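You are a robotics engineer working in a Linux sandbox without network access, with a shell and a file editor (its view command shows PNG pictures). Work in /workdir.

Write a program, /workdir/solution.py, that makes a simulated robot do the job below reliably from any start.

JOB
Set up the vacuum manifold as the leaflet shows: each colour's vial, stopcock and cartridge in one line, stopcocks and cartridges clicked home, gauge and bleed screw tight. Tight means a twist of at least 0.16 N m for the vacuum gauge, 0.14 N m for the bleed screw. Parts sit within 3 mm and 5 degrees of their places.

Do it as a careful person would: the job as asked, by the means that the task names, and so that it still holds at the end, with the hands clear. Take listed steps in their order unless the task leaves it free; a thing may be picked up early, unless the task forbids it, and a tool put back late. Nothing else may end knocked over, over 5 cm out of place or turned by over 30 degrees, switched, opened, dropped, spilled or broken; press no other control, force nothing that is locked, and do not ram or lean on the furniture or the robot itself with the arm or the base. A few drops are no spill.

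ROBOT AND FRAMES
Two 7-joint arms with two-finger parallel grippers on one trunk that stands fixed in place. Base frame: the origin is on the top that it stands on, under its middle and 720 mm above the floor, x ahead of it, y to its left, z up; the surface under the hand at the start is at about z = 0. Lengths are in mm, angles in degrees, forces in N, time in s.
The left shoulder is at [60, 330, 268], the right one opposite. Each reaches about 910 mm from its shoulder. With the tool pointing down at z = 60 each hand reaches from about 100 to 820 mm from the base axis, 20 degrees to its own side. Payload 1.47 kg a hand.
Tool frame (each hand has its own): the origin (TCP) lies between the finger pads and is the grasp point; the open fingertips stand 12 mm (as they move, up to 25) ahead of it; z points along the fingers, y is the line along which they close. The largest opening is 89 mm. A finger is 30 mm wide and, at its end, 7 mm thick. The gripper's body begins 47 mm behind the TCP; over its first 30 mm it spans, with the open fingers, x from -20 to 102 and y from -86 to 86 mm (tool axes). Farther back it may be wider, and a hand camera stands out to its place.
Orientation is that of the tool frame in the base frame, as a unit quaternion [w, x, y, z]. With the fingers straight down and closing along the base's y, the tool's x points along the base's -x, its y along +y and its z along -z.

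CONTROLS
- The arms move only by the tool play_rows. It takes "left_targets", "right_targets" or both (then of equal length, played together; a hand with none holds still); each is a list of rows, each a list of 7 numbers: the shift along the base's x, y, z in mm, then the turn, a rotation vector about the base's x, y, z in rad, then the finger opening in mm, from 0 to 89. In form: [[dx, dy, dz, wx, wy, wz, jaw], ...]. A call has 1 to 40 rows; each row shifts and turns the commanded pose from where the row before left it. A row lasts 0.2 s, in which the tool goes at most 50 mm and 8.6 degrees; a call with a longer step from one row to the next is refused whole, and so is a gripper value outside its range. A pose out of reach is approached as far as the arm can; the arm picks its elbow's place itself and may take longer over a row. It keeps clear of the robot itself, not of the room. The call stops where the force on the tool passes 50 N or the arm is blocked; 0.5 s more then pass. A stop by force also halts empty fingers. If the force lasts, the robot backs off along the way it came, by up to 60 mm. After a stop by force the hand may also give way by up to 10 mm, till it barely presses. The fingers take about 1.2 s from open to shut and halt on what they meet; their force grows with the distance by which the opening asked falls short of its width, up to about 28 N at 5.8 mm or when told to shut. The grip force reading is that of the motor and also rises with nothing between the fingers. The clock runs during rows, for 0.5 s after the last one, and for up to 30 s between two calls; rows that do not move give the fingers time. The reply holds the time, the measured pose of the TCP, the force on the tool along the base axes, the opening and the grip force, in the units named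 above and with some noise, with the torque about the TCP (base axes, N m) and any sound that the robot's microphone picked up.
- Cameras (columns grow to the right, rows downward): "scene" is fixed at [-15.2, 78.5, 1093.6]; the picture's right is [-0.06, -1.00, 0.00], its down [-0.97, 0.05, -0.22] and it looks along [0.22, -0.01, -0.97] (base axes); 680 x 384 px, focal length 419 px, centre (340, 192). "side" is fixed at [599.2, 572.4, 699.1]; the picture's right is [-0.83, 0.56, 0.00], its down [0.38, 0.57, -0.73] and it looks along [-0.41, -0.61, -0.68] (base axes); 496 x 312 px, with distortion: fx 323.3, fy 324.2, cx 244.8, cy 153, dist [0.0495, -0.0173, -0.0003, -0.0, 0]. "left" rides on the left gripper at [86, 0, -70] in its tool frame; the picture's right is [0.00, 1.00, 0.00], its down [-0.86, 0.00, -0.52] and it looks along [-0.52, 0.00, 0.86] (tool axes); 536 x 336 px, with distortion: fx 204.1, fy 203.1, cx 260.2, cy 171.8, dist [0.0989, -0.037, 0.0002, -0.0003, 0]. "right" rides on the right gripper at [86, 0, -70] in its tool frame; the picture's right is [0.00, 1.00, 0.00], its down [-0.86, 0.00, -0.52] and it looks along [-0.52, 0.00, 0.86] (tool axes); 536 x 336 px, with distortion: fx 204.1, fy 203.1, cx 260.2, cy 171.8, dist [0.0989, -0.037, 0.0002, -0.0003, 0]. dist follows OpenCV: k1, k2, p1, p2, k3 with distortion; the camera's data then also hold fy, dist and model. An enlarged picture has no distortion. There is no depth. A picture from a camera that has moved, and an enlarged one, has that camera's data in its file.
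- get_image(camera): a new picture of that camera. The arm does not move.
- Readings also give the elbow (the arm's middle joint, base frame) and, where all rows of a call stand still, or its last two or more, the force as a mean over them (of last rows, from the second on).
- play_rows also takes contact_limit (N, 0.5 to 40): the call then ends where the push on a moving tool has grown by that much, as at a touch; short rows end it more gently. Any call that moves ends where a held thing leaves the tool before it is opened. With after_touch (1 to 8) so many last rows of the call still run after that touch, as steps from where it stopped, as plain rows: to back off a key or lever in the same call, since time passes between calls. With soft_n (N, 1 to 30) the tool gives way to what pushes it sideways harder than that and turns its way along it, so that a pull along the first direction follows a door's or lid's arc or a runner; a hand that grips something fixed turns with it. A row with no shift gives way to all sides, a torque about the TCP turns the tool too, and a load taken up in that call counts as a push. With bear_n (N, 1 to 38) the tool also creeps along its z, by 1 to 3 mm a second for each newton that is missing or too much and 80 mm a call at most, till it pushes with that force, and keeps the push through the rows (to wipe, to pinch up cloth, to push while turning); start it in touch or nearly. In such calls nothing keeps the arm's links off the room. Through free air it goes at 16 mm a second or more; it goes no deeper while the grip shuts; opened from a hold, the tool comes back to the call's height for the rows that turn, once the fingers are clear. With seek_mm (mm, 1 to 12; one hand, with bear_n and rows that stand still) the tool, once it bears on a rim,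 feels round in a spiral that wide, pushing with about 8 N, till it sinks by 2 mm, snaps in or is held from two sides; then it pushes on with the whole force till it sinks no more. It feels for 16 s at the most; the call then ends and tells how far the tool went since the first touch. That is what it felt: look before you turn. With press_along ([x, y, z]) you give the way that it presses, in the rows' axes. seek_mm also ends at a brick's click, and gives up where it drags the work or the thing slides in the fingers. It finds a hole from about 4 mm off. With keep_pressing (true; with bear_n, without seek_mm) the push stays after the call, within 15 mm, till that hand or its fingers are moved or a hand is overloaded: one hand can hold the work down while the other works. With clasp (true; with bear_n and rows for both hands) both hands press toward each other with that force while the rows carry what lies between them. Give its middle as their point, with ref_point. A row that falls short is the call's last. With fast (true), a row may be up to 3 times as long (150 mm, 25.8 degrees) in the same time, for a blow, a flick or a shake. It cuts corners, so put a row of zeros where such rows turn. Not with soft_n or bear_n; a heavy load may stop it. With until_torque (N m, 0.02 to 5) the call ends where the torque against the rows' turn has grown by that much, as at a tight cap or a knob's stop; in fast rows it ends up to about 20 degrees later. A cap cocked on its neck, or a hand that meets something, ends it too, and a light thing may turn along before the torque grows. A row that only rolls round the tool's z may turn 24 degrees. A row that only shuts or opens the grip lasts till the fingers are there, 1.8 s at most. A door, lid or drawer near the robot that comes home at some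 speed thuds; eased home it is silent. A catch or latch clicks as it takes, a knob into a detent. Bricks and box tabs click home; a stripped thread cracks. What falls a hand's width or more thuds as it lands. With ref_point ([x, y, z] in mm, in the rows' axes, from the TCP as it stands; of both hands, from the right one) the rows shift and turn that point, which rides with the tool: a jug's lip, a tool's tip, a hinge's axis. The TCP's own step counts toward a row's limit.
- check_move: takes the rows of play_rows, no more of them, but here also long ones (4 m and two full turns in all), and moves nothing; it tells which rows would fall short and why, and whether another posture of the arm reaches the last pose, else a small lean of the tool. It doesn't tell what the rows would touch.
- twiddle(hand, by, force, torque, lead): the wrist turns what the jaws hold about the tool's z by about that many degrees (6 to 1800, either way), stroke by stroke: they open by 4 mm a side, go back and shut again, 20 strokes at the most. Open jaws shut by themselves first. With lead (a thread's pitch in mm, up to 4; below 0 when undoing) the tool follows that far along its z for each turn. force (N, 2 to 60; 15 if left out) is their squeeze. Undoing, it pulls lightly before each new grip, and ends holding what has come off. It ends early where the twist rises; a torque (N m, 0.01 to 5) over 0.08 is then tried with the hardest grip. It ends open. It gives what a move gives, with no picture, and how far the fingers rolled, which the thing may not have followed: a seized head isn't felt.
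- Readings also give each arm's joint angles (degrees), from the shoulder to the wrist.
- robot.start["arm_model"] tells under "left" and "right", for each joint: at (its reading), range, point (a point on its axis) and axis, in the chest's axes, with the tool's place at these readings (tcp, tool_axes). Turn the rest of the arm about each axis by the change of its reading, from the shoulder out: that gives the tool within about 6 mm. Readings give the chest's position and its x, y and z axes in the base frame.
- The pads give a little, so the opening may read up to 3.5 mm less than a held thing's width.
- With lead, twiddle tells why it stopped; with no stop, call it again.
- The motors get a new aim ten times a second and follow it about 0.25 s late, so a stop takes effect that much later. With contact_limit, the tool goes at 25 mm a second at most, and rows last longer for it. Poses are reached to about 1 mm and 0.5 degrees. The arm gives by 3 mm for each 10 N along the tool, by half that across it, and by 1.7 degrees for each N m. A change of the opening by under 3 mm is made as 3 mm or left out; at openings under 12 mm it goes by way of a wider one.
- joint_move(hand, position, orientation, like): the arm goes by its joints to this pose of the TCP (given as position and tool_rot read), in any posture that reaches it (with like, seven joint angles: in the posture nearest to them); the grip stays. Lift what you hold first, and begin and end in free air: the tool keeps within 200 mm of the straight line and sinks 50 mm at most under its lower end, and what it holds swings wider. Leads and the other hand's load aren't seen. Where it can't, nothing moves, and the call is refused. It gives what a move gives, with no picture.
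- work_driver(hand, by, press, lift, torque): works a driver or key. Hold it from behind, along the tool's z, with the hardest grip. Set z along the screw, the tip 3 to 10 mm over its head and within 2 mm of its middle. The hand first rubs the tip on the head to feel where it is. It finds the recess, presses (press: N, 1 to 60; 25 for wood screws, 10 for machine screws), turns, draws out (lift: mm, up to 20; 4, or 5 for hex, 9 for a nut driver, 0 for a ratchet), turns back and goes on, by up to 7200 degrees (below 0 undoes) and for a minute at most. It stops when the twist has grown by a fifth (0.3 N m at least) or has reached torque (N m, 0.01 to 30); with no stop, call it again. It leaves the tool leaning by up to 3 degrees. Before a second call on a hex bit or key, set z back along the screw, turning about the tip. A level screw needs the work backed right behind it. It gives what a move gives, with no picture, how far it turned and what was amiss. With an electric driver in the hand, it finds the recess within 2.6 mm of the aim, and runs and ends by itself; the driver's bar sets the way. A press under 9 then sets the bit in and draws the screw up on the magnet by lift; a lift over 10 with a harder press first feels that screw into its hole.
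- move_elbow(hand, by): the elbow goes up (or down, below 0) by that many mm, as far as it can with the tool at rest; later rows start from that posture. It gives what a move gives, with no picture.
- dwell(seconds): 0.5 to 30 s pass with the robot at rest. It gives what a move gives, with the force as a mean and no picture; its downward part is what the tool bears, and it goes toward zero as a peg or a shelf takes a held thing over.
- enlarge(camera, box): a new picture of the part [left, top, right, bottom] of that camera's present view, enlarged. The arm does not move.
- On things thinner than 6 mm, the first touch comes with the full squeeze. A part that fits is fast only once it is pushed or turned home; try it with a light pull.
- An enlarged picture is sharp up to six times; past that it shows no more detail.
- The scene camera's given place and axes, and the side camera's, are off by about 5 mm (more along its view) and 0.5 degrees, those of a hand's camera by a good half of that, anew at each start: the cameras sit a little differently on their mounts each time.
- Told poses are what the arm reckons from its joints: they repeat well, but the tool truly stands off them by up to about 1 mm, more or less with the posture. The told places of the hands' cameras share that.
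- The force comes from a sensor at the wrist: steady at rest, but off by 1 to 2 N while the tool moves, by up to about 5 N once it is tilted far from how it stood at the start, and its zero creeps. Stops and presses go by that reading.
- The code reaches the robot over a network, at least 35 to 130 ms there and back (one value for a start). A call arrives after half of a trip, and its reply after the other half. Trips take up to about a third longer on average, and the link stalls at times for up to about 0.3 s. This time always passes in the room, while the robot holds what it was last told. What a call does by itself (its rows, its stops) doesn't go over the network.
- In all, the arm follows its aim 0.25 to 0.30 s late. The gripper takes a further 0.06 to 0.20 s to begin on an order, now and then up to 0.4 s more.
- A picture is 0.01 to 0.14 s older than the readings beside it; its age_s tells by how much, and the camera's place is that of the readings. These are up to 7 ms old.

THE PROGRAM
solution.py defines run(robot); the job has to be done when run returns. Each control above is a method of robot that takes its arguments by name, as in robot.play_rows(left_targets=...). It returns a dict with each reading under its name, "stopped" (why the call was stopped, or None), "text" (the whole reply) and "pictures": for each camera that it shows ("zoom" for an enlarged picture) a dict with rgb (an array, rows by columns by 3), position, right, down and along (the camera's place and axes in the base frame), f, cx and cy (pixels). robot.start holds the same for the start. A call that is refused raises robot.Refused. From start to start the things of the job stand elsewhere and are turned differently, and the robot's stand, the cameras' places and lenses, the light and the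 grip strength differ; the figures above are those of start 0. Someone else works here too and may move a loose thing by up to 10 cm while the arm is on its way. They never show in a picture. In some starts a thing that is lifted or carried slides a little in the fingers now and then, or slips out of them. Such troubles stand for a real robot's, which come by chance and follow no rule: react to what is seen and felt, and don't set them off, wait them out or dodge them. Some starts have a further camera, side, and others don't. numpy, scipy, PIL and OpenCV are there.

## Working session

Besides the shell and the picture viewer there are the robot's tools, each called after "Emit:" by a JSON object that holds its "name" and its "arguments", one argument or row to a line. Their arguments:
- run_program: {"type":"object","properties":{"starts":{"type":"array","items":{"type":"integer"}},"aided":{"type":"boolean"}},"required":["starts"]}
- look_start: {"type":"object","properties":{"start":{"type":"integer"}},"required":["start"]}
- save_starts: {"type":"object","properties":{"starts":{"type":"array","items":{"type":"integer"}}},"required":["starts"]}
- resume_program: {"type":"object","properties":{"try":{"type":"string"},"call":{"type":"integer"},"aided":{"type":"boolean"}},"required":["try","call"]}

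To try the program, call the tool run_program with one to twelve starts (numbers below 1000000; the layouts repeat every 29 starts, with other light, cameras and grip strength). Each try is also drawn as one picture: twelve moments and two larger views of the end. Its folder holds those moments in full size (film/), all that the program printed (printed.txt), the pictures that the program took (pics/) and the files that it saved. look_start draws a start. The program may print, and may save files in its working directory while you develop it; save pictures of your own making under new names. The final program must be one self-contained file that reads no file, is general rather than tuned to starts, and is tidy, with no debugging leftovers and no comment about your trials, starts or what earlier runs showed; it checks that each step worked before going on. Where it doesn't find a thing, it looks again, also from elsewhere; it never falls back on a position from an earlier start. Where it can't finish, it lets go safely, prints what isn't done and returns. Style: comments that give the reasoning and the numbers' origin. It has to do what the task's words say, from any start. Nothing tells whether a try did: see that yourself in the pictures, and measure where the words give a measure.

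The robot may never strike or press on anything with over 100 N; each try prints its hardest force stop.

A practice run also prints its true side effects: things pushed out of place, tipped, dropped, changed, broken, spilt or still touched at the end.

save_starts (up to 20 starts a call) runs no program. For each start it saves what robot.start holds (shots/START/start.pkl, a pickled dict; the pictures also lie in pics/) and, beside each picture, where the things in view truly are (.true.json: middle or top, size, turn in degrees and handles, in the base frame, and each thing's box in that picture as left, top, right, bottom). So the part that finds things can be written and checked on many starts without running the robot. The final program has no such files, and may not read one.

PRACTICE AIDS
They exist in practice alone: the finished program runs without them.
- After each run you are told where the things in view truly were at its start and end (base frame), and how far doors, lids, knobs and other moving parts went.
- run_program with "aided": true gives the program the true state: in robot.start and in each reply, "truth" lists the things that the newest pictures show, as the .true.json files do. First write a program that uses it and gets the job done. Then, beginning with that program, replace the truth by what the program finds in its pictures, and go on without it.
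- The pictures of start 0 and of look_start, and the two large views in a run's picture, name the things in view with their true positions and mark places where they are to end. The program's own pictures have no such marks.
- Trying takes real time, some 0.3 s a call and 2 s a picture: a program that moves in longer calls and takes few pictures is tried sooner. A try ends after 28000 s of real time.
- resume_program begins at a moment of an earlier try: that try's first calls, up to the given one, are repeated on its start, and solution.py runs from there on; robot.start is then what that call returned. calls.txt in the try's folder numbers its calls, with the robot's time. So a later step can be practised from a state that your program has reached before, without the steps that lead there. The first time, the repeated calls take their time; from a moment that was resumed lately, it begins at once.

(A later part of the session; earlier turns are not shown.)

```bash
cd /workdir && ls && wc -l dev/src/* solution.py && cat dev/src/07_job.py
```

```text
dev
pics
runs
shots
solution.py
start0
view
   105 dev/src/01_base.py
   239 dev/src/02_shapes.py
   203 dev/src/03_vision.py
   491 dev/src/04_robot.py
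   545 dev/src/05_scout.py
   281 dev/src/06_plan.py
   362 dev/src/07_job.py
   104 dev/src/09_dev.py
  2330 solution.py
  4660 total

# ---------------------------------------------------------------------------------------------
# The job
# ---------------------------------------------------------------------------------------------

LIGHT_PUSH = 5      # well over the force sensor's error
FIRM_PUSH = 22      # the push fits click home at 10 to 15 N
PITCH = 0.9         # about that of both threads, which take three to six turns


def caught(part, width, gap):
    """Whether the fingers have stopped on the part. The pads give by up to 3.5 mm, and they may
    miss a stopcock's lever and close on its 13 mm body."""
    return (13 if part.kind == "stopcock" else width) - 4 < gap < width + 2


def centred(part, grip, gap):
    """The grip with the part's stem where the shut pads leave it: midway, but for a lever."""
    offset = -np.sign(grip[1, 0]) * max(gap - 13, 0) / 2 * (part.kind == "stopcock")
    return shifted(grip, (offset - place(grip, part.stem + part.length * Z)[1]) * Y)


class Job:
    def __init__(self, robot):
        room, readings = Room(), dict(robot.start)
        self.arms = left, right = [Arm(robot, name, room, readings) for name in ("left", "right")]
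        left.other, right.other = right, left
        self.room, self.scout = room, Scout(room, self.arms)
        self.planner = Planner(self.scout)
        self.attempt = None     # the part, arm and tool pose now being tried
        self.slack = set()      # the screws that have been set in but aren't yet tight
        self.misses = 0         # how often the present grip has let its part down

    def holder(self, part):
        return next((arm for arm in self.arms if arm.load is part), None)

    def undone(self, parts):
        return [p for p in parts if p not in self.scout.home or p in self.slack]

    # -- single stages

    def pick(self, part, aside=False):
        scout = self.scout
        before = part.pose
        side = 0 if before is None else before[1, 3]
        scout.examine(part, min(self.arms, key=lambda arm: -arm.side * side))
        offset = (part.pose - scout.seat(part, 0))[:3, 3]
        if part in self.slack and norm(offset[:2]) < 4 and abs(offset[2]) < part.mouth:
            return scout.home.add(part)     # it is in its port after all, and would take the lid along
        self.planner.known.clear()
        plan = self.planner.picking(part, aside)
        if plan is None:
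            return self.make_room(part, aside)
        note('PICK', part.name, plan.arm.name, plan.use, 'cost', plan.cost, 'tool', plan.way[0], 'w', plan.width, plan.opening, 'grip', plan.grip, error(part, part.pose))  # DEV
        arm, pose = plan.arm, part.pose
        self.attempt = part, arm, plan.way[0]
        arm.set_fingers(plan.opening)
        arm.approach(plan)
        # A last look, with this arm's own error in it, also shows if the part was moved meanwhile.
        round_ = abs(pose[2, 2]) > 0.95 and len(part.spins) > 1
        seen = scout.track(part, [arm.camera.look(part.middle, 2 * part.shape.radius + 60)],
                           (5, 5, 0.05, 0.05, 0.05, 0.05 if round_ else 8), 0.4)
        tool = part.pose @ inverse(plan.grip)
        # Where something spoils the view from here, it must do that the part has twice been found there.
        stayed = before is not None and norm(before[:3, 3] - pose[:3, 3]) < 2 and self.planner.distrust(*self.attempt)
        if norm(tool[:3, 3] - plan.way[0][:3, 3]) > 3.5 or not (seen or stayed):
            raise Setback(f"the {part.name} isn't where it was")
        arm.glide(tool @ frame(-55 * Z))
        short = arm.feel(tool)
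        if short > 3:
            raise Setback(f"the fingers met something on their way to the {part.name}")
        arm.set_fingers(0)
        # A part that was met askew may turn square to the pads.
        if not (caught(part, plan.width, arm.gap) or (plan.use == "lay aside" and arm.gap > 9)):
            arm.set_fingers(plan.opening)
            raise Setback(f"the fingers didn't get the {part.name} right")
        arm.load, arm.grip, part.pose = part, inverse(arm.pose) @ part.pose, None
        arm.grip[1, 3] = plan.grip[1, 3]
        if plan.use != "lay aside":
            arm.grip = centred(part, arm.grip, arm.gap)
        self.misses = 2 * (plan.use == "lay aside")
        arm.withdraw()

    def make_room(self, part, aside):
        """No grip fits: lay the nearest loose neighbour aside."""
        near = [p for p in self.scout.loose() if p is not part and p.pose is not None
                and p.distance(part.middle) < part.shape.radius + 50]
        if aside or not near:
            raise Setback(f"the fingers have no room at the {part.name}")
        self.pick(min(near, key=lambda p: p.distance(part.middle)), aside=True)

    def lay_aside(self, arm):
        part, plan = arm.load, self.planner.staging(arm)
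        if plan is None:
            raise Setback(f"there is no room to lay the {part.name} down")
        note('ASIDE', part.name, arm.name, plan.way[0])  # DEV
        self.attempt = part, arm, plan.way[0]
        arm.approach(plan)
        unloaded = arm.read("ft_force")
        arm.feel(shifted(plan.way[0], -4 * Z), 3)
        arm.ease(unloaded)
        self.let_go(arm, arm.pose @ arm.grip)

    def let_go(self, arm, pose, margin=ROOMY):
        arm.load.pose, arm.load = pose, None
        arm.set_fingers(arm.gap + 2 * margin)
        arm.withdraw()

    def pass_over(self, giver, plan):
        scout, part, taker, held = self.scout, giver.load, giver.other, plan.held
        note('PASS', part.name, giver.name, plan.tool, 'cost', plan.cost, 'grip', held.grip)  # DEV
        self.attempt = part, giver, plan.tool
        taker.set_fingers(held.width + 2 * ROOMY)
        giver.travel(plan.postures[0])
        taker.travel(plan.postures[1])
        start, views = taker.pose, [scout.look_at_load(giver, giver)]
        try:
            for ahead in (25, 0):
                views.insert(0, scout.look_at_load(taker, giver))
                if scout.fit_grip(giver, views) is None:
                    raise Setback(f"the {part.name} isn't seen in the hand")
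                goal = giver.pose @ giver.grip @ inverse(held.grip)
                # If the part sits deeper in the giver's fingers than was meant, take less of it.
                for back in range(part.head - 4):
                    points = place(goal @ frame(-back * Z), taker.outline())
                    if hand_shape(giver.gap)[0].distance(place(inverse(giver.pose), points)).min() > 1.8:
                        break
                if held.depth - back < 5 or not taker.reaches(goal @ frame(-(back + ahead) * Z)):
                    raise Setback(f"the other hand can't get at the {part.name}")
                taker.glide(goal @ frame(-(back + 25) * Z))
            if taker.feel(goal @ frame(-back * Z)) > 2.5:
                raise Setback(f"the hands met before the {part.name} was reached")
            grip = inverse(taker.pose) @ giver.pose @ giver.grip
            taker.set_fingers(0)
            if not caught(part, held.width, taker.gap):
                raise Setback(f"the other hand didn't get the {part.name} right")
        except Setback:
            taker.set_fingers(held.width + 2 * ROOMY)
            taker.glide(start)
            raise
        # The pads set the part square to them.
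        grip = frame(grip[:3, 3], axes_along(grip[:3, 2] * (1, 0, 1), grip[:3, 0]))
        taker.load, taker.grip, giver.load, self.misses = part, centred(part, grip, taker.gap), None, 0
        giver.set_fingers(giver.gap + 2 * ROOMY)
        giver.glide(giver.pose @ frame(-80 * Z))
        giver.park()

    def set_in(self, arm, plan):
        scout, part = self.scout, arm.load
        note('SET', part.name, arm.name, plan.way[0], 'cost', plan.cost)  # DEV
        self.attempt = part, arm, plan.way[0]
        arm.approach(plan)
        if part is scout.lid:       # held over the tank, it would hide the rings
            arm.glide(shifted(arm.pose, 10 * Z - 70 * scout.tank.pose[:3, 1]))
        scout.follow(arm, place(scout.seat(part, 0), part.mouth * Z if part is not scout.lid else -45 * Z))
        scout.check_grip(arm)
        seat = scout.seat(part, plan.spin)
        tool = seat @ inverse(arm.grip)
        if angle(tool[:3, 2], plan.way[0][:3, 2]) > 5 or norm(tool[:3, 3] - plan.way[0][:3, 3]) > 12:
            note('SLID', part.name)  # DEV
            return      # it has slid in the fingers; the next stage plans for the grip as it is now

        def tip():
            return (arm.pose @ arm.grip)[:3, 3] - seat[:3, 3]

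        arm.glide(shifted(tool, plan.way[1][:3, 3] - plan.way[0][:3, 3]))
        arm.call("dwell", seconds=0.5)
        unloaded = arm.read("ft_force")
        if arm.feel(shifted(tool, (part.mouth + 4) * Z)) > 3:
            raise Setback(f"something is in the way of the {part.name}")
        arm.nudge(-tip() * (1, 1, 0))
        heard = arm.press(LIGHT_PUSH, unloaded, soft_n=2)
        note('  light', part.kind, tip())  # DEV

        def entered():
            # A screw sinks so little that its height leaves doubt; but the thread takes hold of it.
            return arm.pull_back(unloaded) if part.kind in TORQUES else tip()[2] < min(part.mouth - 3, 4)

        done = entered()
        if not done:        # it may be on the hole's rim
            heard += arm.press(9, unloaded, seek_mm=4)
            note('  seek', part.kind, tip())  # DEV
            done = entered()
        if part.kind == "stopcock" and "snap" not in heard:
            arm.ease(unloaded)
            self.aim_lever(arm, seat)
        if part.kind in ("stopcock", "cartridge"):
            for _ in range(2):
                if "snap" not in heard and tip()[2] < part.mouth:
                    heard += arm.press(FIRM_PUSH, unloaded, soft_n=2)
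                    note('  firm', part.kind, tip())  # DEV
            done = "snap" in heard
        if done and part.kind in TORQUES:
            arm.press(LIGHT_PUSH, unloaded, soft_n=2)
            self.slack.add(part)
        arm.ease(unloaded)
        if not done:
            raise Setback(f"the {part.name} didn't go in")
        if part.kind == "vial":
            self.stand_up(arm)
        scout.home.add(part)
        self.let_go(arm, seat, plan.margin)
        if part.kind in ("vial", "lid"):
            self.confirm(arm, part)
        else: arm.camera.look(part.middle, 150); note('HOME', part.name, error(part, seat))  # DEV

    def aim_lever(self, arm, seat):
        """A stopcock clicks home at any turn, and it may have turned while it found its port."""
        for _ in range(3):
            self.scout.fit_grip(arm, [self.scout.look_at_load(arm, arm)])
            lever = seat[:3, :3].T @ (arm.pose @ arm.grip)[:3, 0]
            off = np.degrees(np.arctan2(lever[1], lever[0]))
            note('  lever', off)  # DEV
            if abs(off) < 1.5:
                return
            arm.glide(*turned_copies(arm.pose, Z, [-off], arm.grip[:3, 3]))

    def stand_up(self, arm):
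        """Only its ring holds a vial, so it stays at whatever slant it is let go."""
        for _ in range(2):
            score, pose = self.scout.fit_in_ring(arm.load, [self.scout.look_at_load(arm, arm)])
            if score < IN_RING or angle(pose[:3, 2], Z) < 2.5:
                return
            arm.grip = inverse(arm.pose) @ pose
            upright = frame(self.scout.seat(arm.load, 0)[:3, 3] + Z / 2, axes_along(Z, pose[:3, 0]))
            note('STAND UP', arm.load.name)  # DEV
            arm.glide(upright @ inverse(arm.grip))

    def tighten(self, part):
        """Turn a screw in by a good three turns at most, from a fresh grip that is deep and central."""
        scout, held = self.scout, top_hold(part, 90, part.head)
        plans = [(self.planner.seating(arm, part, held.grip, held.width), arm) for arm in self.arms]
        plans = [(plan.cost + norm(arm.pose[:3, 3] - part.middle) / 500, plan, arm) for plan, arm in plans if plan]
        if not plans:
            raise Setback(f"neither hand can get at the {part.name}")
        _, plan, arm = min(plans, key=lambda p: p[0])
        note('TIGHTEN', part.name, arm.name, plan.way[0], 'cost', plan.cost)  # DEV
        self.attempt = part, arm, plan.way[0]
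        arm.set_fingers(held.width + 2 * ROOMY)
        arm.approach(plan)
        scout.follow(arm, part.middle)
        tool = scout.seat(part, plan.spin) @ inverse(held.grip)
        arm.glide(shifted(tool, plan.way[1][:3, 3] - plan.way[0][:3, 3]))
        if arm.feel(tool) > 3:
            raise Setback(f"the fingers met something on their way to the {part.name}")
        arm.set_fingers(0)
        if not caught(part, held.width, arm.gap):
            arm.set_fingers(held.width + 2 * ROOMY)
            scout.home.remove(part)
            raise Setback(f"the {part.name} isn't in its port")
        reply = arm.call("twiddle", hand=arm.name, by=1200, force=15, torque=TORQUES[part.kind], lead=PITCH)
        arm.opening = arm.gap
        if "rose to the torque" in reply["text"]:
            self.slack.remove(part)
        arm.withdraw()

    def confirm(self, arm, part):
        """See that a vial or the lid sits right; the other parts click, or come tight."""
        scout, seat = self.scout, part.pose
        view = arm.camera.look(part.middle, 2 * part.shape.radius + 60)
        if part.kind == "vial":
            score, part.pose = scout.fit_in_ring(part, [view])
            right = score > IN_RING and angle(part.pose[:3, 2], Z) < 3.5
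        else:
            right = scout.track(part, [view], (3, 3, 0.05, 0.05, 0.05, 1), 0.35) and norm((part.pose - seat)[:3, 3]) < 3
        note('CONFIRM', part.name, right)  # DEV
        if not right:
            scout.home.remove(part)
            raise Setback(f"the {part.name} doesn't sit right")
        part.pose = seat

    # -- the whole

    def advance(self, part):
        """Bring the part one stage nearer to its place."""
        planner = self.planner
        planner.known.clear()
        arm = next((arm for arm in self.arms if arm.load), None)
        if arm is None:
            return self.tighten(part) if part in self.scout.home else self.pick(part)
        if arm.load is part and self.misses < 2:
            seating = planner.seating(arm, part, arm.grip, arm.gap)
            if seating:
                return self.set_in(arm, seating)
            meeting = angle(arm.grip[:3, 2], -Z) > 55 and planner.meeting(arm, part, arm.grip, arm.gap)
            if meeting:
                return self.pass_over(arm, meeting)
        self.lay_aside(arm)

    def recover(self):
        """After a setback: see whether the load is still there, and get into free air."""
        if self.attempt:
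            self.planner.failures.append(self.attempt)
        self.misses += 1
        for arm in self.arms:
            if arm.load:
                arm.set_fingers(0)
                if arm.gap < 5:     # it has slipped out: start to look for it under the hand
                    note('DROPPED', arm.load.name, arm.pose)  # DEV
                    arm.load.pose, arm.load = levelled(arm.pose @ arm.grip, 0), None
                    arm.call("dwell", seconds=2)
            try:
                arm.withdraw()
            except Setback as setback:
                print(setback)

    def do_step(self, parts):
        """Set these parts in, those with most room first; says whether all are home."""
        scout, stages = self.scout, dict.fromkeys(parts, 0)

        def crowding(part):
            return 0 if part.pose is None else -self.room.distance(part.middle[None], (part, *scout.holders), 150)[0]

        while True:
            # A part takes three stages, or five if it is laid aside first. The rest is for setbacks.
            waiting = [p for p in self.undone(parts) if stages[p] < 24]
            if not waiting:
                return not self.undone(parts)
            part = min(waiting, key=lambda p: (not self.holder(p), stages[p] // 6, p not in self.slack, crowding(p)))
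            stages[part] += 1
            self.attempt = None
            try:
                self.advance(part)
            except Setback as setback:
                print(setback)
                note('SETBACK', setback)  # DEV
                stages[part] += 1
                self.recover()

    def clear_away(self):
        for arm in self.arms:
            try:
                if arm.load:
                    self.planner.known.clear()
                    self.lay_aside(arm)
                arm.withdraw()
                arm.park()
            except Setback as setback:
                print(setback)

    def look_around(self):
        for _ in range(3):
            try:
                return self.scout.survey()
            except Setback as setback:
                print(setback)
                self.recover()
        return False

    def work(self):
        scout = self.scout
        if self.look_around():
            for kinds in (("vial",), ("lid",), ("gauge", "bleed"), ("stopcock",), ("cartridge",)):
                if not self.do_step([p for p in scout.parts + [scout.lid] if p.kind in kinds]):
                    break
        self.clear_away()
        missing = [p.name for p in self.undone(scout.parts + [scout.lid])]
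        print("Not done: " + ", ".join(missing) if missing else "The manifold is set up.")


def run(robot):
    Job(robot).work()
```

```bash
cd /workdir && cat dev/src/04_robot.py
```

```text
# ---------------------------------------------------------------------------------------------
# The robot: hands, arms and cameras
# ---------------------------------------------------------------------------------------------

CAMERA_PLACE = np.array([86.3, 0, -70.3])       # in the tool's frame
HAND_SHAPES = {}


def finger_reach(opening):
    """How far the fingertips stand ahead of the TCP; each finger swings on a 55 mm link."""
    return np.sqrt(55 ** 2 - (max(opening - 18, 0) / 2) ** 2) - 29.5


def hand_shape(opening):
    """The hand at this opening in the tool's frame, and points on its surface."""
    opening = round(opening)
    if opening not in HAND_SHAPES:
        pad, tip, knuckle = opening / 2, finger_reach(opening), 56 + 0.34 * opening
        fingers = [Solid((-width, width), sorted((side * inner, side * outer)), (tip - far, tip - near))
                   for side in (-1, 1) for width, inner, outer, near, far in (
                       (15, pad, pad + 7, 0, 16), (16, pad, pad + 13, 16, 34),
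                       (16, pad, pad + 18, 34, 70), (8, pad + 18, pad + 31, 42, 58),
                       (8, pad + 18, knuckle, 58, 95))]
        body = [Solid((-23, 23), (-53, 53), (-80, -47)), Solid((-33, 33), (-54, 54), (-150, -80)),
                Solid((-53, -33), (-20, 20), (-140, -78)),                  # the cable's socket
                Solid((70, 112), (-24, 24), (-104, -50), clear=True),       # the camera
                Solid((33, 70), (-10, 10), (-135, -95), clear=True)]        # and its bracket
        points = np.concatenate([s.surface(7.6) for s in fingers] + [s.surface(16) for s in body])
        HAND_SHAPES[opening] = Shape(*fingers, *body), points
    return HAND_SHAPES[opening]


class Room:
    """What is known to stand on the bench."""

    def __init__(self):
        # The trunk is a foot, a plate and a mast that leans back by 16 degrees.
        self.things = [
            Thing("trunk", Shape(cylinder(46, (0, 90)), Solid((-115, 73), (-33, 33), (84, 110))), frame()),
            Thing("mast", Shape(Solid((-18, 18), (-28, 28), (0, 950))), frame((0, 0, 105), turn(Y, -16)))]

    def distance(self, points, skip=(), within=40):
        """Each point's distance from the nearest thing, cut off at within."""
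        nearest = np.full(points.shape[:-1], float(within))
        for thing in self.things:
            if thing.pose is not None and thing not in skip:
                near = norm(points - thing.middle) < thing.shape.radius + within
                if near.any():
                    nearest[near] = np.minimum(nearest[near], thing.distance(points[near]))
        return nearest


class Camera:
    def __init__(self, arm, lens):
        self.arm, self.lens = arm, lens
        self.size = np.array(lens["rgb"].shape[1::-1])
        self.correction = np.eye(4)     # from its told place to its true one
        self.gains = None

    def balance(self, rgb):
        """Gains that take the colour cast out; the first view is mostly of the blue-grey bench."""
        if self.gains is None:
            bench = np.median(rgb, (0, 1))
            self.gains = np.float32(bench.mean() / bench * (0.94, 1, 1.04))
        return self.gains

    def enlarge(self, middle, zoom):
        size = self.size / zoom
        corner = np.clip(middle - size / 2, 0, self.size - size)
        box = [int(v) for v in (*corner, *(corner + size))]
        reply = self.arm.robot.enlarge(camera=self.arm.name, box=box)
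        keep_truth(reply)  # DEV
        return reply["pictures"]["zoom"]

    def panorama(self):
        """All that lies above the fingers in the picture, at about 1 mm a pixel from 500 mm."""
        return View([self.enlarge(self.size * (u, v), 2.5)
                     for v in (0.2, 0.53) for u in (0.2, 0.5, 0.8)], self)

    def look(self, point, span):
        """A view that is span mm high where the point is."""
        lens, tool = self.lens, self.arm.pose
        mount = frame(CAMERA_PLACE, turn(Y, -31.2) @ turn(Z, 90))
        p = place(inverse(tool @ mount), point)
        flat = p[:2] / max(p[2], 1)
        spread = min(flat @ flat, 2)
        k1, k2 = lens["dist"][:2] if "dist" in lens else (0, 0)
        middle = lens["f"] * flat * (1 + k1 * spread + k2 * spread ** 2) + (lens["cx"], lens["cy"])
        zoom = np.clip(self.size[1] * p[2] / (lens["f"] * span), 1.05, 6)
        return View([self.enlarge(middle, zoom)], self)


def spin(radians, axis):
    return Rotation.from_rotvec(np.multiply.outer(radians, axis)).as_matrix()


class Arm:
    # The links as arm_model gives them, each in the frame of the joint before it, mm.
    UPPER, FORE, HAND = np.array([[52.5, 0, 293], [-77.5, 0, 342.5], [-76, 0, 246.8]])
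    FLIP = np.diag([-1.0, -1, 1])
    # Balls that cover the arm: four from the shoulder to the elbow, four down the forearm, the
    # wrist, and two behind the hand.
    RADII = np.array([72, 62, 62, 72, 55, 50, 48, 48, 56, 46, 44])
    ENDS, END_RADII = np.array([(0, 0, -95), CAMERA_PLACE]), (55, 35)      # the gripper's body and the camera
    HIGH = 100          # joint moves keep the hand this high, over anything small and unnoticed
    SHORT = 0.8         # rad: over so short a way, rows and joint moves take the links about alike

    def __init__(self, robot, name, room, readings):
        self.robot, self.name, self.room, self.readings = robot, name, room, readings
        model = robot.start["arm_model"][name]
        self.shoulder = np.array(robot.start["chest position"]) + model["point"][0]
        self.side = np.sign(self.shoulder[1])
        self.resting_place = self.shoulder * (1, 1, 0) + (170, self.side * 380, 400)     # out of all views
        self.limits = np.radians(model["range"])
        # Folded farther than this, the elbow or the wrist would meet the arm itself; and with the
        # upper arm leaning farther back, joint_move tends to pick quite another posture.
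        self.limits[1, 0], self.limits[3, 1], self.limits[5, 1] = np.radians([-62, 171, 142])
        # The left arm counts its four rolling joints the other way round.
        self.signs = np.array([-self.side, 1] * 3 + [-self.side])
        # The column and its cable socket, with the 10 mm that the controller keeps from them.
        self.base = Thing("base", Shape(cylinder(75, (0, 16)), cylinder(72, (16, 330)),
                                        Solid((-105, 0), (-40, 40), (0, 85))),
                          frame(self.shoulder * (1, 1, 0)))
        room.things.append(self.base)
        self.camera = Camera(self, robot.start["pictures"][name])
        self.opening = min(self.gap, 89)
        self.other = None
        self.load = self.grip = None        # the part in the hand, and its pose in the tool's frame

    # -- readings

    def read(self, key):
        return np.array(self.readings[f"{self.name}_{key}"], float)

    @property
    def pose(self):
        return frame(self.read("position"), Rotation.from_quat(np.roll(self.read("tool_rot"), -1)).as_matrix())

    @property
    def joints(self):
        return np.radians(self.read("joint angles")) * self.signs

    @property
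    def gap(self):
        return float(self.read("finger_gap"))

    def call(self, control, **arguments):
        try:
            reply = getattr(self.robot, control)(**arguments)
        except self.robot.Refused as refusal:
            raise NoWay(f"{control} was refused: {refusal}") from None
        self.readings.update(reply)
        trace(self, control, arguments, reply)  # DEV
        return reply

    # -- kinematics

    def forward(self, q):
        """The tool's pose and the balls' middles, for one posture or many."""
        upper = spin(q[..., 0], Z) @ spin(q[..., 1], Y) @ spin(q[..., 2], Z)
        fore = upper @ spin(q[..., 3], Y)
        hand = fore @ spin(q[..., 4], Z) @ spin(q[..., 5], Y)
        elbow = self.shoulder + upper @ self.UPPER
        wrist = elbow + fore @ self.FORE
        tool = np.tile(np.eye(4), q.shape[:-1] + (1, 1))
        tool[..., :3, :3], tool[..., :3, 3] = hand @ spin(q[..., 6], Z) @ self.FLIP, wrist + hand @ self.HAND
        balls = ([self.shoulder + upper[..., 2] * k for k in (0, 100, 200)] + [elbow]
                 + [wrist - fore[..., 2] * k for k in (300, 225, 150, 75, 0)]
                 + [tool[..., :3, 3] - hand[..., 2] * k for k in (250, 185)])
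        return tool, np.stack(balls, -2)

    def solutions(self, tool):
        """All postures for a pose: with the last joint given, the other six follow in closed form."""
        q7 = np.radians(np.arange(-168, 169, 2.0))
        hand = tool[:3, :3] @ self.FLIP @ spin(-q7, Z)
        span, pivot = tool[:3, 3] - hand @ self.HAND - self.shoulder, hand[:, :, 1]
        a, b = norm(self.UPPER), norm(self.FORE)
        found = []
        with np.errstate(invalid="ignore", divide="ignore"):
            # The elbow's angle follows from the wrist's distance. The forearm then has to lie
            # square to the sixth joint's axis, which leaves two ways.
            q4 = (np.arccos(np.clip((norm(span) ** 2 - a * a - b * b) / (2 * a * b), -1, 1))
                  + np.arctan2(*self.UPPER[::2]) - np.arctan2(*self.FORE[::2]))
            inner = spin(-q4, Y) @ self.UPPER + self.FORE
            flat = span - (span * pivot).sum(1)[:, None] * pivot
            cosine = np.where(norm(span) < a + b - 8, inner[:, 2] / norm(flat), np.nan)[:, None]
            for way, over in itertools.product((1, -1), repeat=2):
                z = cosine * unit(flat) + way * np.sqrt(1 - cosine ** 2) * np.cross(pivot, unit(flat))
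                x = (span - inner[:, 2:] * z) / inner[:, :1]
                fore = np.stack([x, np.cross(z, x), z], -1)
                u, w = fore @ spin(-q4, Y), fore.transpose(0, 2, 1) @ hand
                found.append(np.stack([
                    np.arctan2(over * u[:, 1, 2], over * u[:, 0, 2]), over * np.arccos(u[:, 2, 2]),
                    np.arctan2(over * u[:, 2, 1], -over * u[:, 2, 0]), q4,
                    np.arctan2(-w[:, 0, 1], w[:, 1, 1]), np.arctan2(-w[:, 2, 0], w[:, 2, 2]), q7], 1))
        q = np.concatenate(found)
        return q[(self.slack(q) > np.radians(5)).all(1)]

    def slack(self, q):
        return np.minimum(q - self.limits[:, 0], self.limits[:, 1] - q)

    def link_clearance(self, q, beside=None):
        """For each posture, how far the links stay from the room, from the arm's own upper part
        and from the other arm, if that one's posture is given."""
        tool, balls = self.forward(q)
        room = self.room.distance(balls, (self.base, self.load), 100) - self.RADII
        column = self.base.distance(balls[:, 6:]) - self.RADII[6:]
        ends = tool[:, None, :3, 3] + self.ENDS @ tool[:, :3, :3].transpose(0, 2, 1)
        lower, radii = np.concatenate([balls[:, 7:], ends], 1), np.r_[self.RADII[7:], self.END_RADII]
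        own = norm(lower[:, :, None] - balls[:, None, :3]) - radii[:, None] - self.RADII[:3]
        # The controller refuses to bring the hand within a further 60 mm of the other arm's column.
        gaps = [room.min(1), column.min(1), own.min((1, 2)), (balls[..., 2] - self.RADII).min(1) - 20,
                (self.other.base.distance(lower) - radii).min(1) - 60]
        if beside is not None:
            tool, others = self.other.forward(beside)
            others, radii = np.r_[others, place(tool, self.ENDS)], np.r_[self.RADII, self.END_RADII]
            gaps.append((norm(balls[:, :, None] - others) - self.RADII[:, None] - radii).min((1, 2)) - 15)
        return np.min(gaps, 0)

    def posture(self, tool, like=None, beside=None):
        """The best clear posture for a pose, or None. Like another, or else the least contorted."""
        q = self.solutions(tool)
        if len(q):
            if like is None:
                cost = self.strain(q) + 0.15 * np.abs(q - self.joints).max(1)
            else:
                cost = norm(q - like)
            q = q[np.argsort(cost)][:150]
            q = q[self.link_clearance(q, beside) > 0]
        return q[0] if len(q) else None

    def strain(self, q):
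        """Low with the elbow up, the forearm unrolled and every joint well within its range."""
        tight = np.maximum(0.45 - self.slack(q), 0)
        return 0.6 * q[..., 2] ** 2 + 0.3 * q[..., 4] ** 2 + 4 * (tight ** 2).sum(-1)

    def postures(self, tools, beside=None):
        """Postures along a short way through these poses, each near the one before; or None."""
        chain = [self.posture(tools[0], None, beside)]
        for tool in tools[1:]:
            if chain[-1] is not None:
                q = self.posture(tool, chain[-1], beside)
                chain.append(q if q is not None and np.abs(q - chain[-1]).max() < 0.9 else None)
        return None if chain[-1] is None else chain

    def outline(self):
        """Points on the hand and on what it holds, in the tool's frame."""
        points = hand_shape(self.gap)[1]
        return np.r_[points, place(self.grip, self.load.shape.surface(12))] if self.load else points

    def bodies(self):
        """The hand and what it holds, where they are now."""
        hand = Thing("hand", hand_shape(self.gap)[0], self.pose)
        return [hand, Thing("load", self.load.shape, hand.pose @ self.grip)] if self.load else [hand]

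    def clearance_from(self, points):
        """How far these points stay from this arm as it stands, with its hand and load."""
        gaps = [(norm(points[:, None] - self.forward(self.joints)[1]) - self.RADII).min()]
        if norm(points - self.read("position")).min() < 220:
            gaps += [body.distance(points).min() for body in self.bodies()]
        return min(gaps)

    # -- moves by the joints

    def sweep(self, q, outline, berth):
        """For each posture in turn: the clearance of the whole arm, and the hand's lowest point."""
        links = self.link_clearance(q, self.other.joints) + 15
        for tool, gap in zip(self.forward(q)[0], links):
            points = place(tool, outline)
            yield min(gap, self.room.distance(points, within=25).min(),
                      self.other.clearance_from(points[::3]) - berth), points[:, 2].min()

    def stations(self, q, rolls, count):
        """Postures to go by, near this one: raised, drawn in, tucked in high up, and chance ones."""
        tool, chance = self.forward(q)[0], np.random.default_rng(0)
        outward = (tool[:3, 3] - self.shoulder) * (1, 1, 0)
        steps = [rise * Z + draw * (unit(outward) * 380 - outward) for rise in (60, 140, 260) for draw in (0, 0.6)]
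        steps += list(chance.uniform((-90, -90, 30), (90, 90, 200), (count // 3, 3)))
        found = [self.posture(shifted(tool, step), q) for step in steps]
        found += [np.array([np.arctan2(outward[1], outward[0]), -0.6, 0, 2.15, 0, 1.59, roll]) for roll in rolls]
        found += list(q + chance.normal(0, 0.35, (count, 7)))
        # High up, or with the tool pointing up, joint_move is apt to refuse.
        return [v for v in found if v is not None and self.slack(v).min() > 0.05
                and (self.forward(v)[0][2, 2:] < (0.1, 500)).all()]

    def route(self, goal, berth, declined, margin, count):
        """Postures that lead to the goal on straight lines in joint space, or None."""
        start, outline = self.joints, self.outline()
        gaps, lows = zip(*self.sweep(np.array([start, goal]), outline, berth))
        if gaps[1] < 3:
            return None

        def clear(a, b):
            if np.abs(b - a).max() > self.SHORT and any(norm(b - q) < 0.3 for q in declined):
                return False
            count = int(norm(np.diff(self.forward(np.linspace(a, b, 6))[0][:, :3, 3], axis=0)).sum() / 18
                        + np.abs(b - a).max() / 0.15) + 3
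            q = np.linspace(a, b, count)
            q = q[np.argsort(np.abs(np.arange(count) - count / 2) % 4, kind="stable")]
            # An end that lies close to something lowers the demands, but only in its own vicinity.
            away = np.stack([norm(q - start), norm(q - goal)], 1)
            need_gap = np.minimum((np.array(gaps) - 1 + 20 * away).min(1), margin)
            need_low = np.minimum((np.array(lows) - 3 + 60 * away).min(1), self.HIGH)
            return all(gap >= g and low >= h for (gap, low), g, h in
                       zip(self.sweep(q, outline, berth), need_gap, need_low))

        if clear(start, goal):
            return [goal]
        stations = [goal] + [q for end in (start, goal)
                             for q in self.stations(end, (start[6], goal[6]), count) if clear(q, q)]
        waiting = set(range(len(stations)))

        def leg(way, k):
            yield norm(stations[k] - way[-1]) + norm(goal - stations[k]) - norm(goal - way[-1]) + 0.3 * (k > 0)
            if k not in waiting or not clear(way[-1], stations[k]):
                return None
            waiting.remove(k)
            way = way + [stations[k]]
            return [leg(way, j) for j in waiting] if k else SimpleNamespace(way=way[1:])

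        plan = cheapest(leg([start], k) for k in range(1, len(stations)))
        return plan and plan.way

    def travel(self, goal):
        """Go to a posture. The other arm makes way where it comes near and holds nothing."""
        if not (self.other.load or self.other.parked):
            try:
                return self.take_route(goal, 60)
            except NoWay:
                self.other.park()
        self.take_route(goal)

    def take_route(self, goal, berth=10):
        """Follow a route, and work out another where the controller doesn't keep to it."""
        declined, target = [], self.forward(goal)[0]
        for _ in range(5):
            # A roomy way if there is one, or else a closer search for one that will just do.
            route = self.route(goal, berth, declined, 14, 12) or berth < 60 and self.route(goal, berth, declined, 7, 30)
            if not route:
                break
            declined += [next((q for q in route if not self.swing(q)), goal)]
            if norm(place(inverse(target) @ self.pose, 100 * np.eye(3)) - 100 * np.eye(3)).max() < 10:
                return
        raise NoWay(f"the {self.name} arm has no clear way")

    def swing(self, goal):
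        """A joint move, in halves where it would stray more than joint_move allows; says whether
        the arm ended in about this posture."""
        start = self.joints
        way = self.forward(np.linspace(start, goal, 9))[0]
        tips, span = way[:, :3, 3], np.abs(goal - start).max()
        if (norm(tips - np.linspace(tips[0], tips[-1], 9)).max() > 150
                or tips[:, 2].min() < tips[[0, -1], 2].min() - 35):
            return self.swing((start + goal) / 2) and self.swing(goal)
        if span < 0.005:
            return True
        try:
            reply = self.call("joint_move", hand=self.name, position=tips[-1].tolist(),
                              orientation=np.roll(Rotation.from_matrix(way[-1, :3, :3]).as_quat(), 1).tolist(),
                              like=(np.degrees(goal) * self.signs).tolist())
            if reply["stopped"]:
                raise Setback(f"the {self.name} arm was stopped on its way: {reply['stopped']}")
        except NoWay:
            # Joint moves keep farther from the robot than rows do. Rows leave the elbow to the
            # controller, so they serve only for a short way.
            note('REFUSED', self.name, np.degrees(start).round(), np.degrees(goal).round(), tips[-1], way[-1, :3, 2], 'other', np.degrees(self.other.joints).round())  # DEV
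            if span > self.SHORT or not self.reaches(*way[1:]):
                return False
            self.glide(*way[1:], step=45)
        return np.abs(self.joints - goal).max() < 0.45

    @property
    def parked(self):
        return norm(self.pose[:3, 3] - self.resting_place) < 20

    def park(self):
        """Swing out to the arm's own side, if there is a way."""
        options = [self.posture(frame(self.resting_place, pointing_down(yaw))) for yaw in range(0, 360, 45)]
        options = sorted((q for q in options if q is not None), key=lambda q: np.abs(q - self.joints).max() + self.strain(q))
        for q in options[:3]:
            with contextlib.suppress(NoWay):
                if not self.parked:
                    self.take_route(q)

    # -- moves along lines

    def rows(self, *goals, step=25, swivel=7):
        """Rows that lead through these poses, none longer than step or turning more than swivel."""
        rows = []
        for start, goal in zip((self.pose,) + goals, goals):
            shift = goal[:3, 3] - start[:3, 3]
            twist = Rotation.from_matrix(goal[:3, :3] @ start[:3, :3].T).as_rotvec()
            count = int(max(norm(shift) / step, np.degrees(norm(twist)) / swivel)) + 1
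            rows += [[*(shift / count).tolist(), *(twist / count).tolist(), float(self.opening)]] * count
        return rows

    def play(self, rows, **options):
        return self.call("play_rows", **{f"{self.name}_targets": rows}, **options)

    def reaches(self, *goals):
        """Whether the controller can take the tool through these poses on straight lines."""
        rows = self.rows(*goals, step=200, swivel=60)
        return "short" not in self.call("check_move", **{f"{self.name}_targets": rows})["text"]

    def glide(self, *goals, step=25):
        rows = self.rows(*goals, step=step)
        for k in range(0, len(rows), 40):
            reply = self.play(rows[k:k + 40])
            if reply["stopped"]:
                raise Setback(f"the {self.name} hand was stopped: {reply['stopped']}")

    def approach(self, plan):
        """Come down a plan's way as far as its last pose but one, with the other arm well clear."""
        points = np.r_[self.forward(plan.posture)[1], place(plan.way[0], self.outline()[::5])]
        if not self.other.load and self.other.clearance_from(points) < 120:
            self.other.park()
        self.travel(plan.posture)
        if not self.reaches(*plan.way[1::-1]):
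            raise NoWay(f"the {self.name} arm can't reach all the way")
        self.glide(plan.way[1])

    def withdraw(self):
        """Leave a tight place, upward or back along the tool, whichever leaves more room."""
        outline, way = self.outline(), [self.pose]

        def gap(tool):
            return self.room.distance(place(tool, outline)).min()

        while len(way) < 14 and (gap(way[-1]) < 14 or place(way[-1], outline)[:, 2].min() < 50):
            steps = [shifted(way[-1], 14 * unit(Z - k * way[0][:3, 2])) for k in (0, 1, 1000)]
            gaps = [min(gap(step), 8) - 0.3 * k for k, step in enumerate(steps)]
            way.append(steps[np.argmax(gaps)])
        if way[1:]:
            self.glide(*way[1:])

    def feel(self, goal, limit=4):
        """Go gently till something is touched; gives how far from the goal the tool stopped.

        A stop takes 0.25 s to act, so the last 10 mm, where a touch is likely, are taken slowly.
        """
        step = goal[:3, 3] - self.pose[:3, 3]
        last = unit(step) * min(norm(step), 10)
        rows = self.rows(shifted(goal, -last), step=max(4, norm(step) / 30))
        self.play(rows + [[*(last / 6).tolist(), 0, 0, 0, float(self.opening)]] * 6, contact_limit=limit)
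        return norm(goal[:3, 3] - self.pose[:3, 3])

    def nudge(self, step):
        self.play([[*np.asarray(step, float).tolist(), 0, 0, 0, float(self.opening)]])

    def press(self, force, unloaded, **options):
        """Creep straight down till the hand bears this force; gives what the replies said.

        The hand gives way to a side force of a third of that, so a chamfer can guide the part in.
        """
        text = ""
        for _ in range(4):
            reply = self.play([[0, 0, 0, 0, 0, 0, float(self.opening)]] * 10, bear_n=force,
                              press_along=[0, 0, -1], **(options or dict(soft_n=max(force / 3, 2))))
            text += reply["text"]
            if (self.read("ft_force") - unloaded)[2] > 0.7 * force or reply["stopped"]:
                break
        return text

    def ease(self, unloaded):
        """Take a push off again, or the hand would spring forward on letting go."""
        for _ in range(3):
            force = self.read("ft_force") - unloaded
            if force[2] < 2.5:
                break
            self.nudge((force - Z) * (0.1, 0.1, 0.25))      # a little under the arm's give, in mm per N

    def pull_back(self, unloaded):
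        """Rise by about 2 mm; says whether what the hand holds is caught in something.

        A part that lifts one end of the lid drags the hand down by about 1.3 N or more.
        """
        self.ease(unloaded)
        start, still = self.pose[2, 3], [0, 0, 0, 0, 0, 0, float(self.opening)]
        for _ in range(8):
            self.play([[0, 0, 1, *still[3:]]] + 3 * [still])
            if (self.read("ft_force") - unloaded)[2] < -0.9:
                return True
            if self.pose[2, 3] - start > 2:
                break
        return False

    def set_fingers(self, opening):
        self.opening = min(opening, 89)
        self.play([[0, 0, 0, 0, 0, 0, float(self.opening)]])
```

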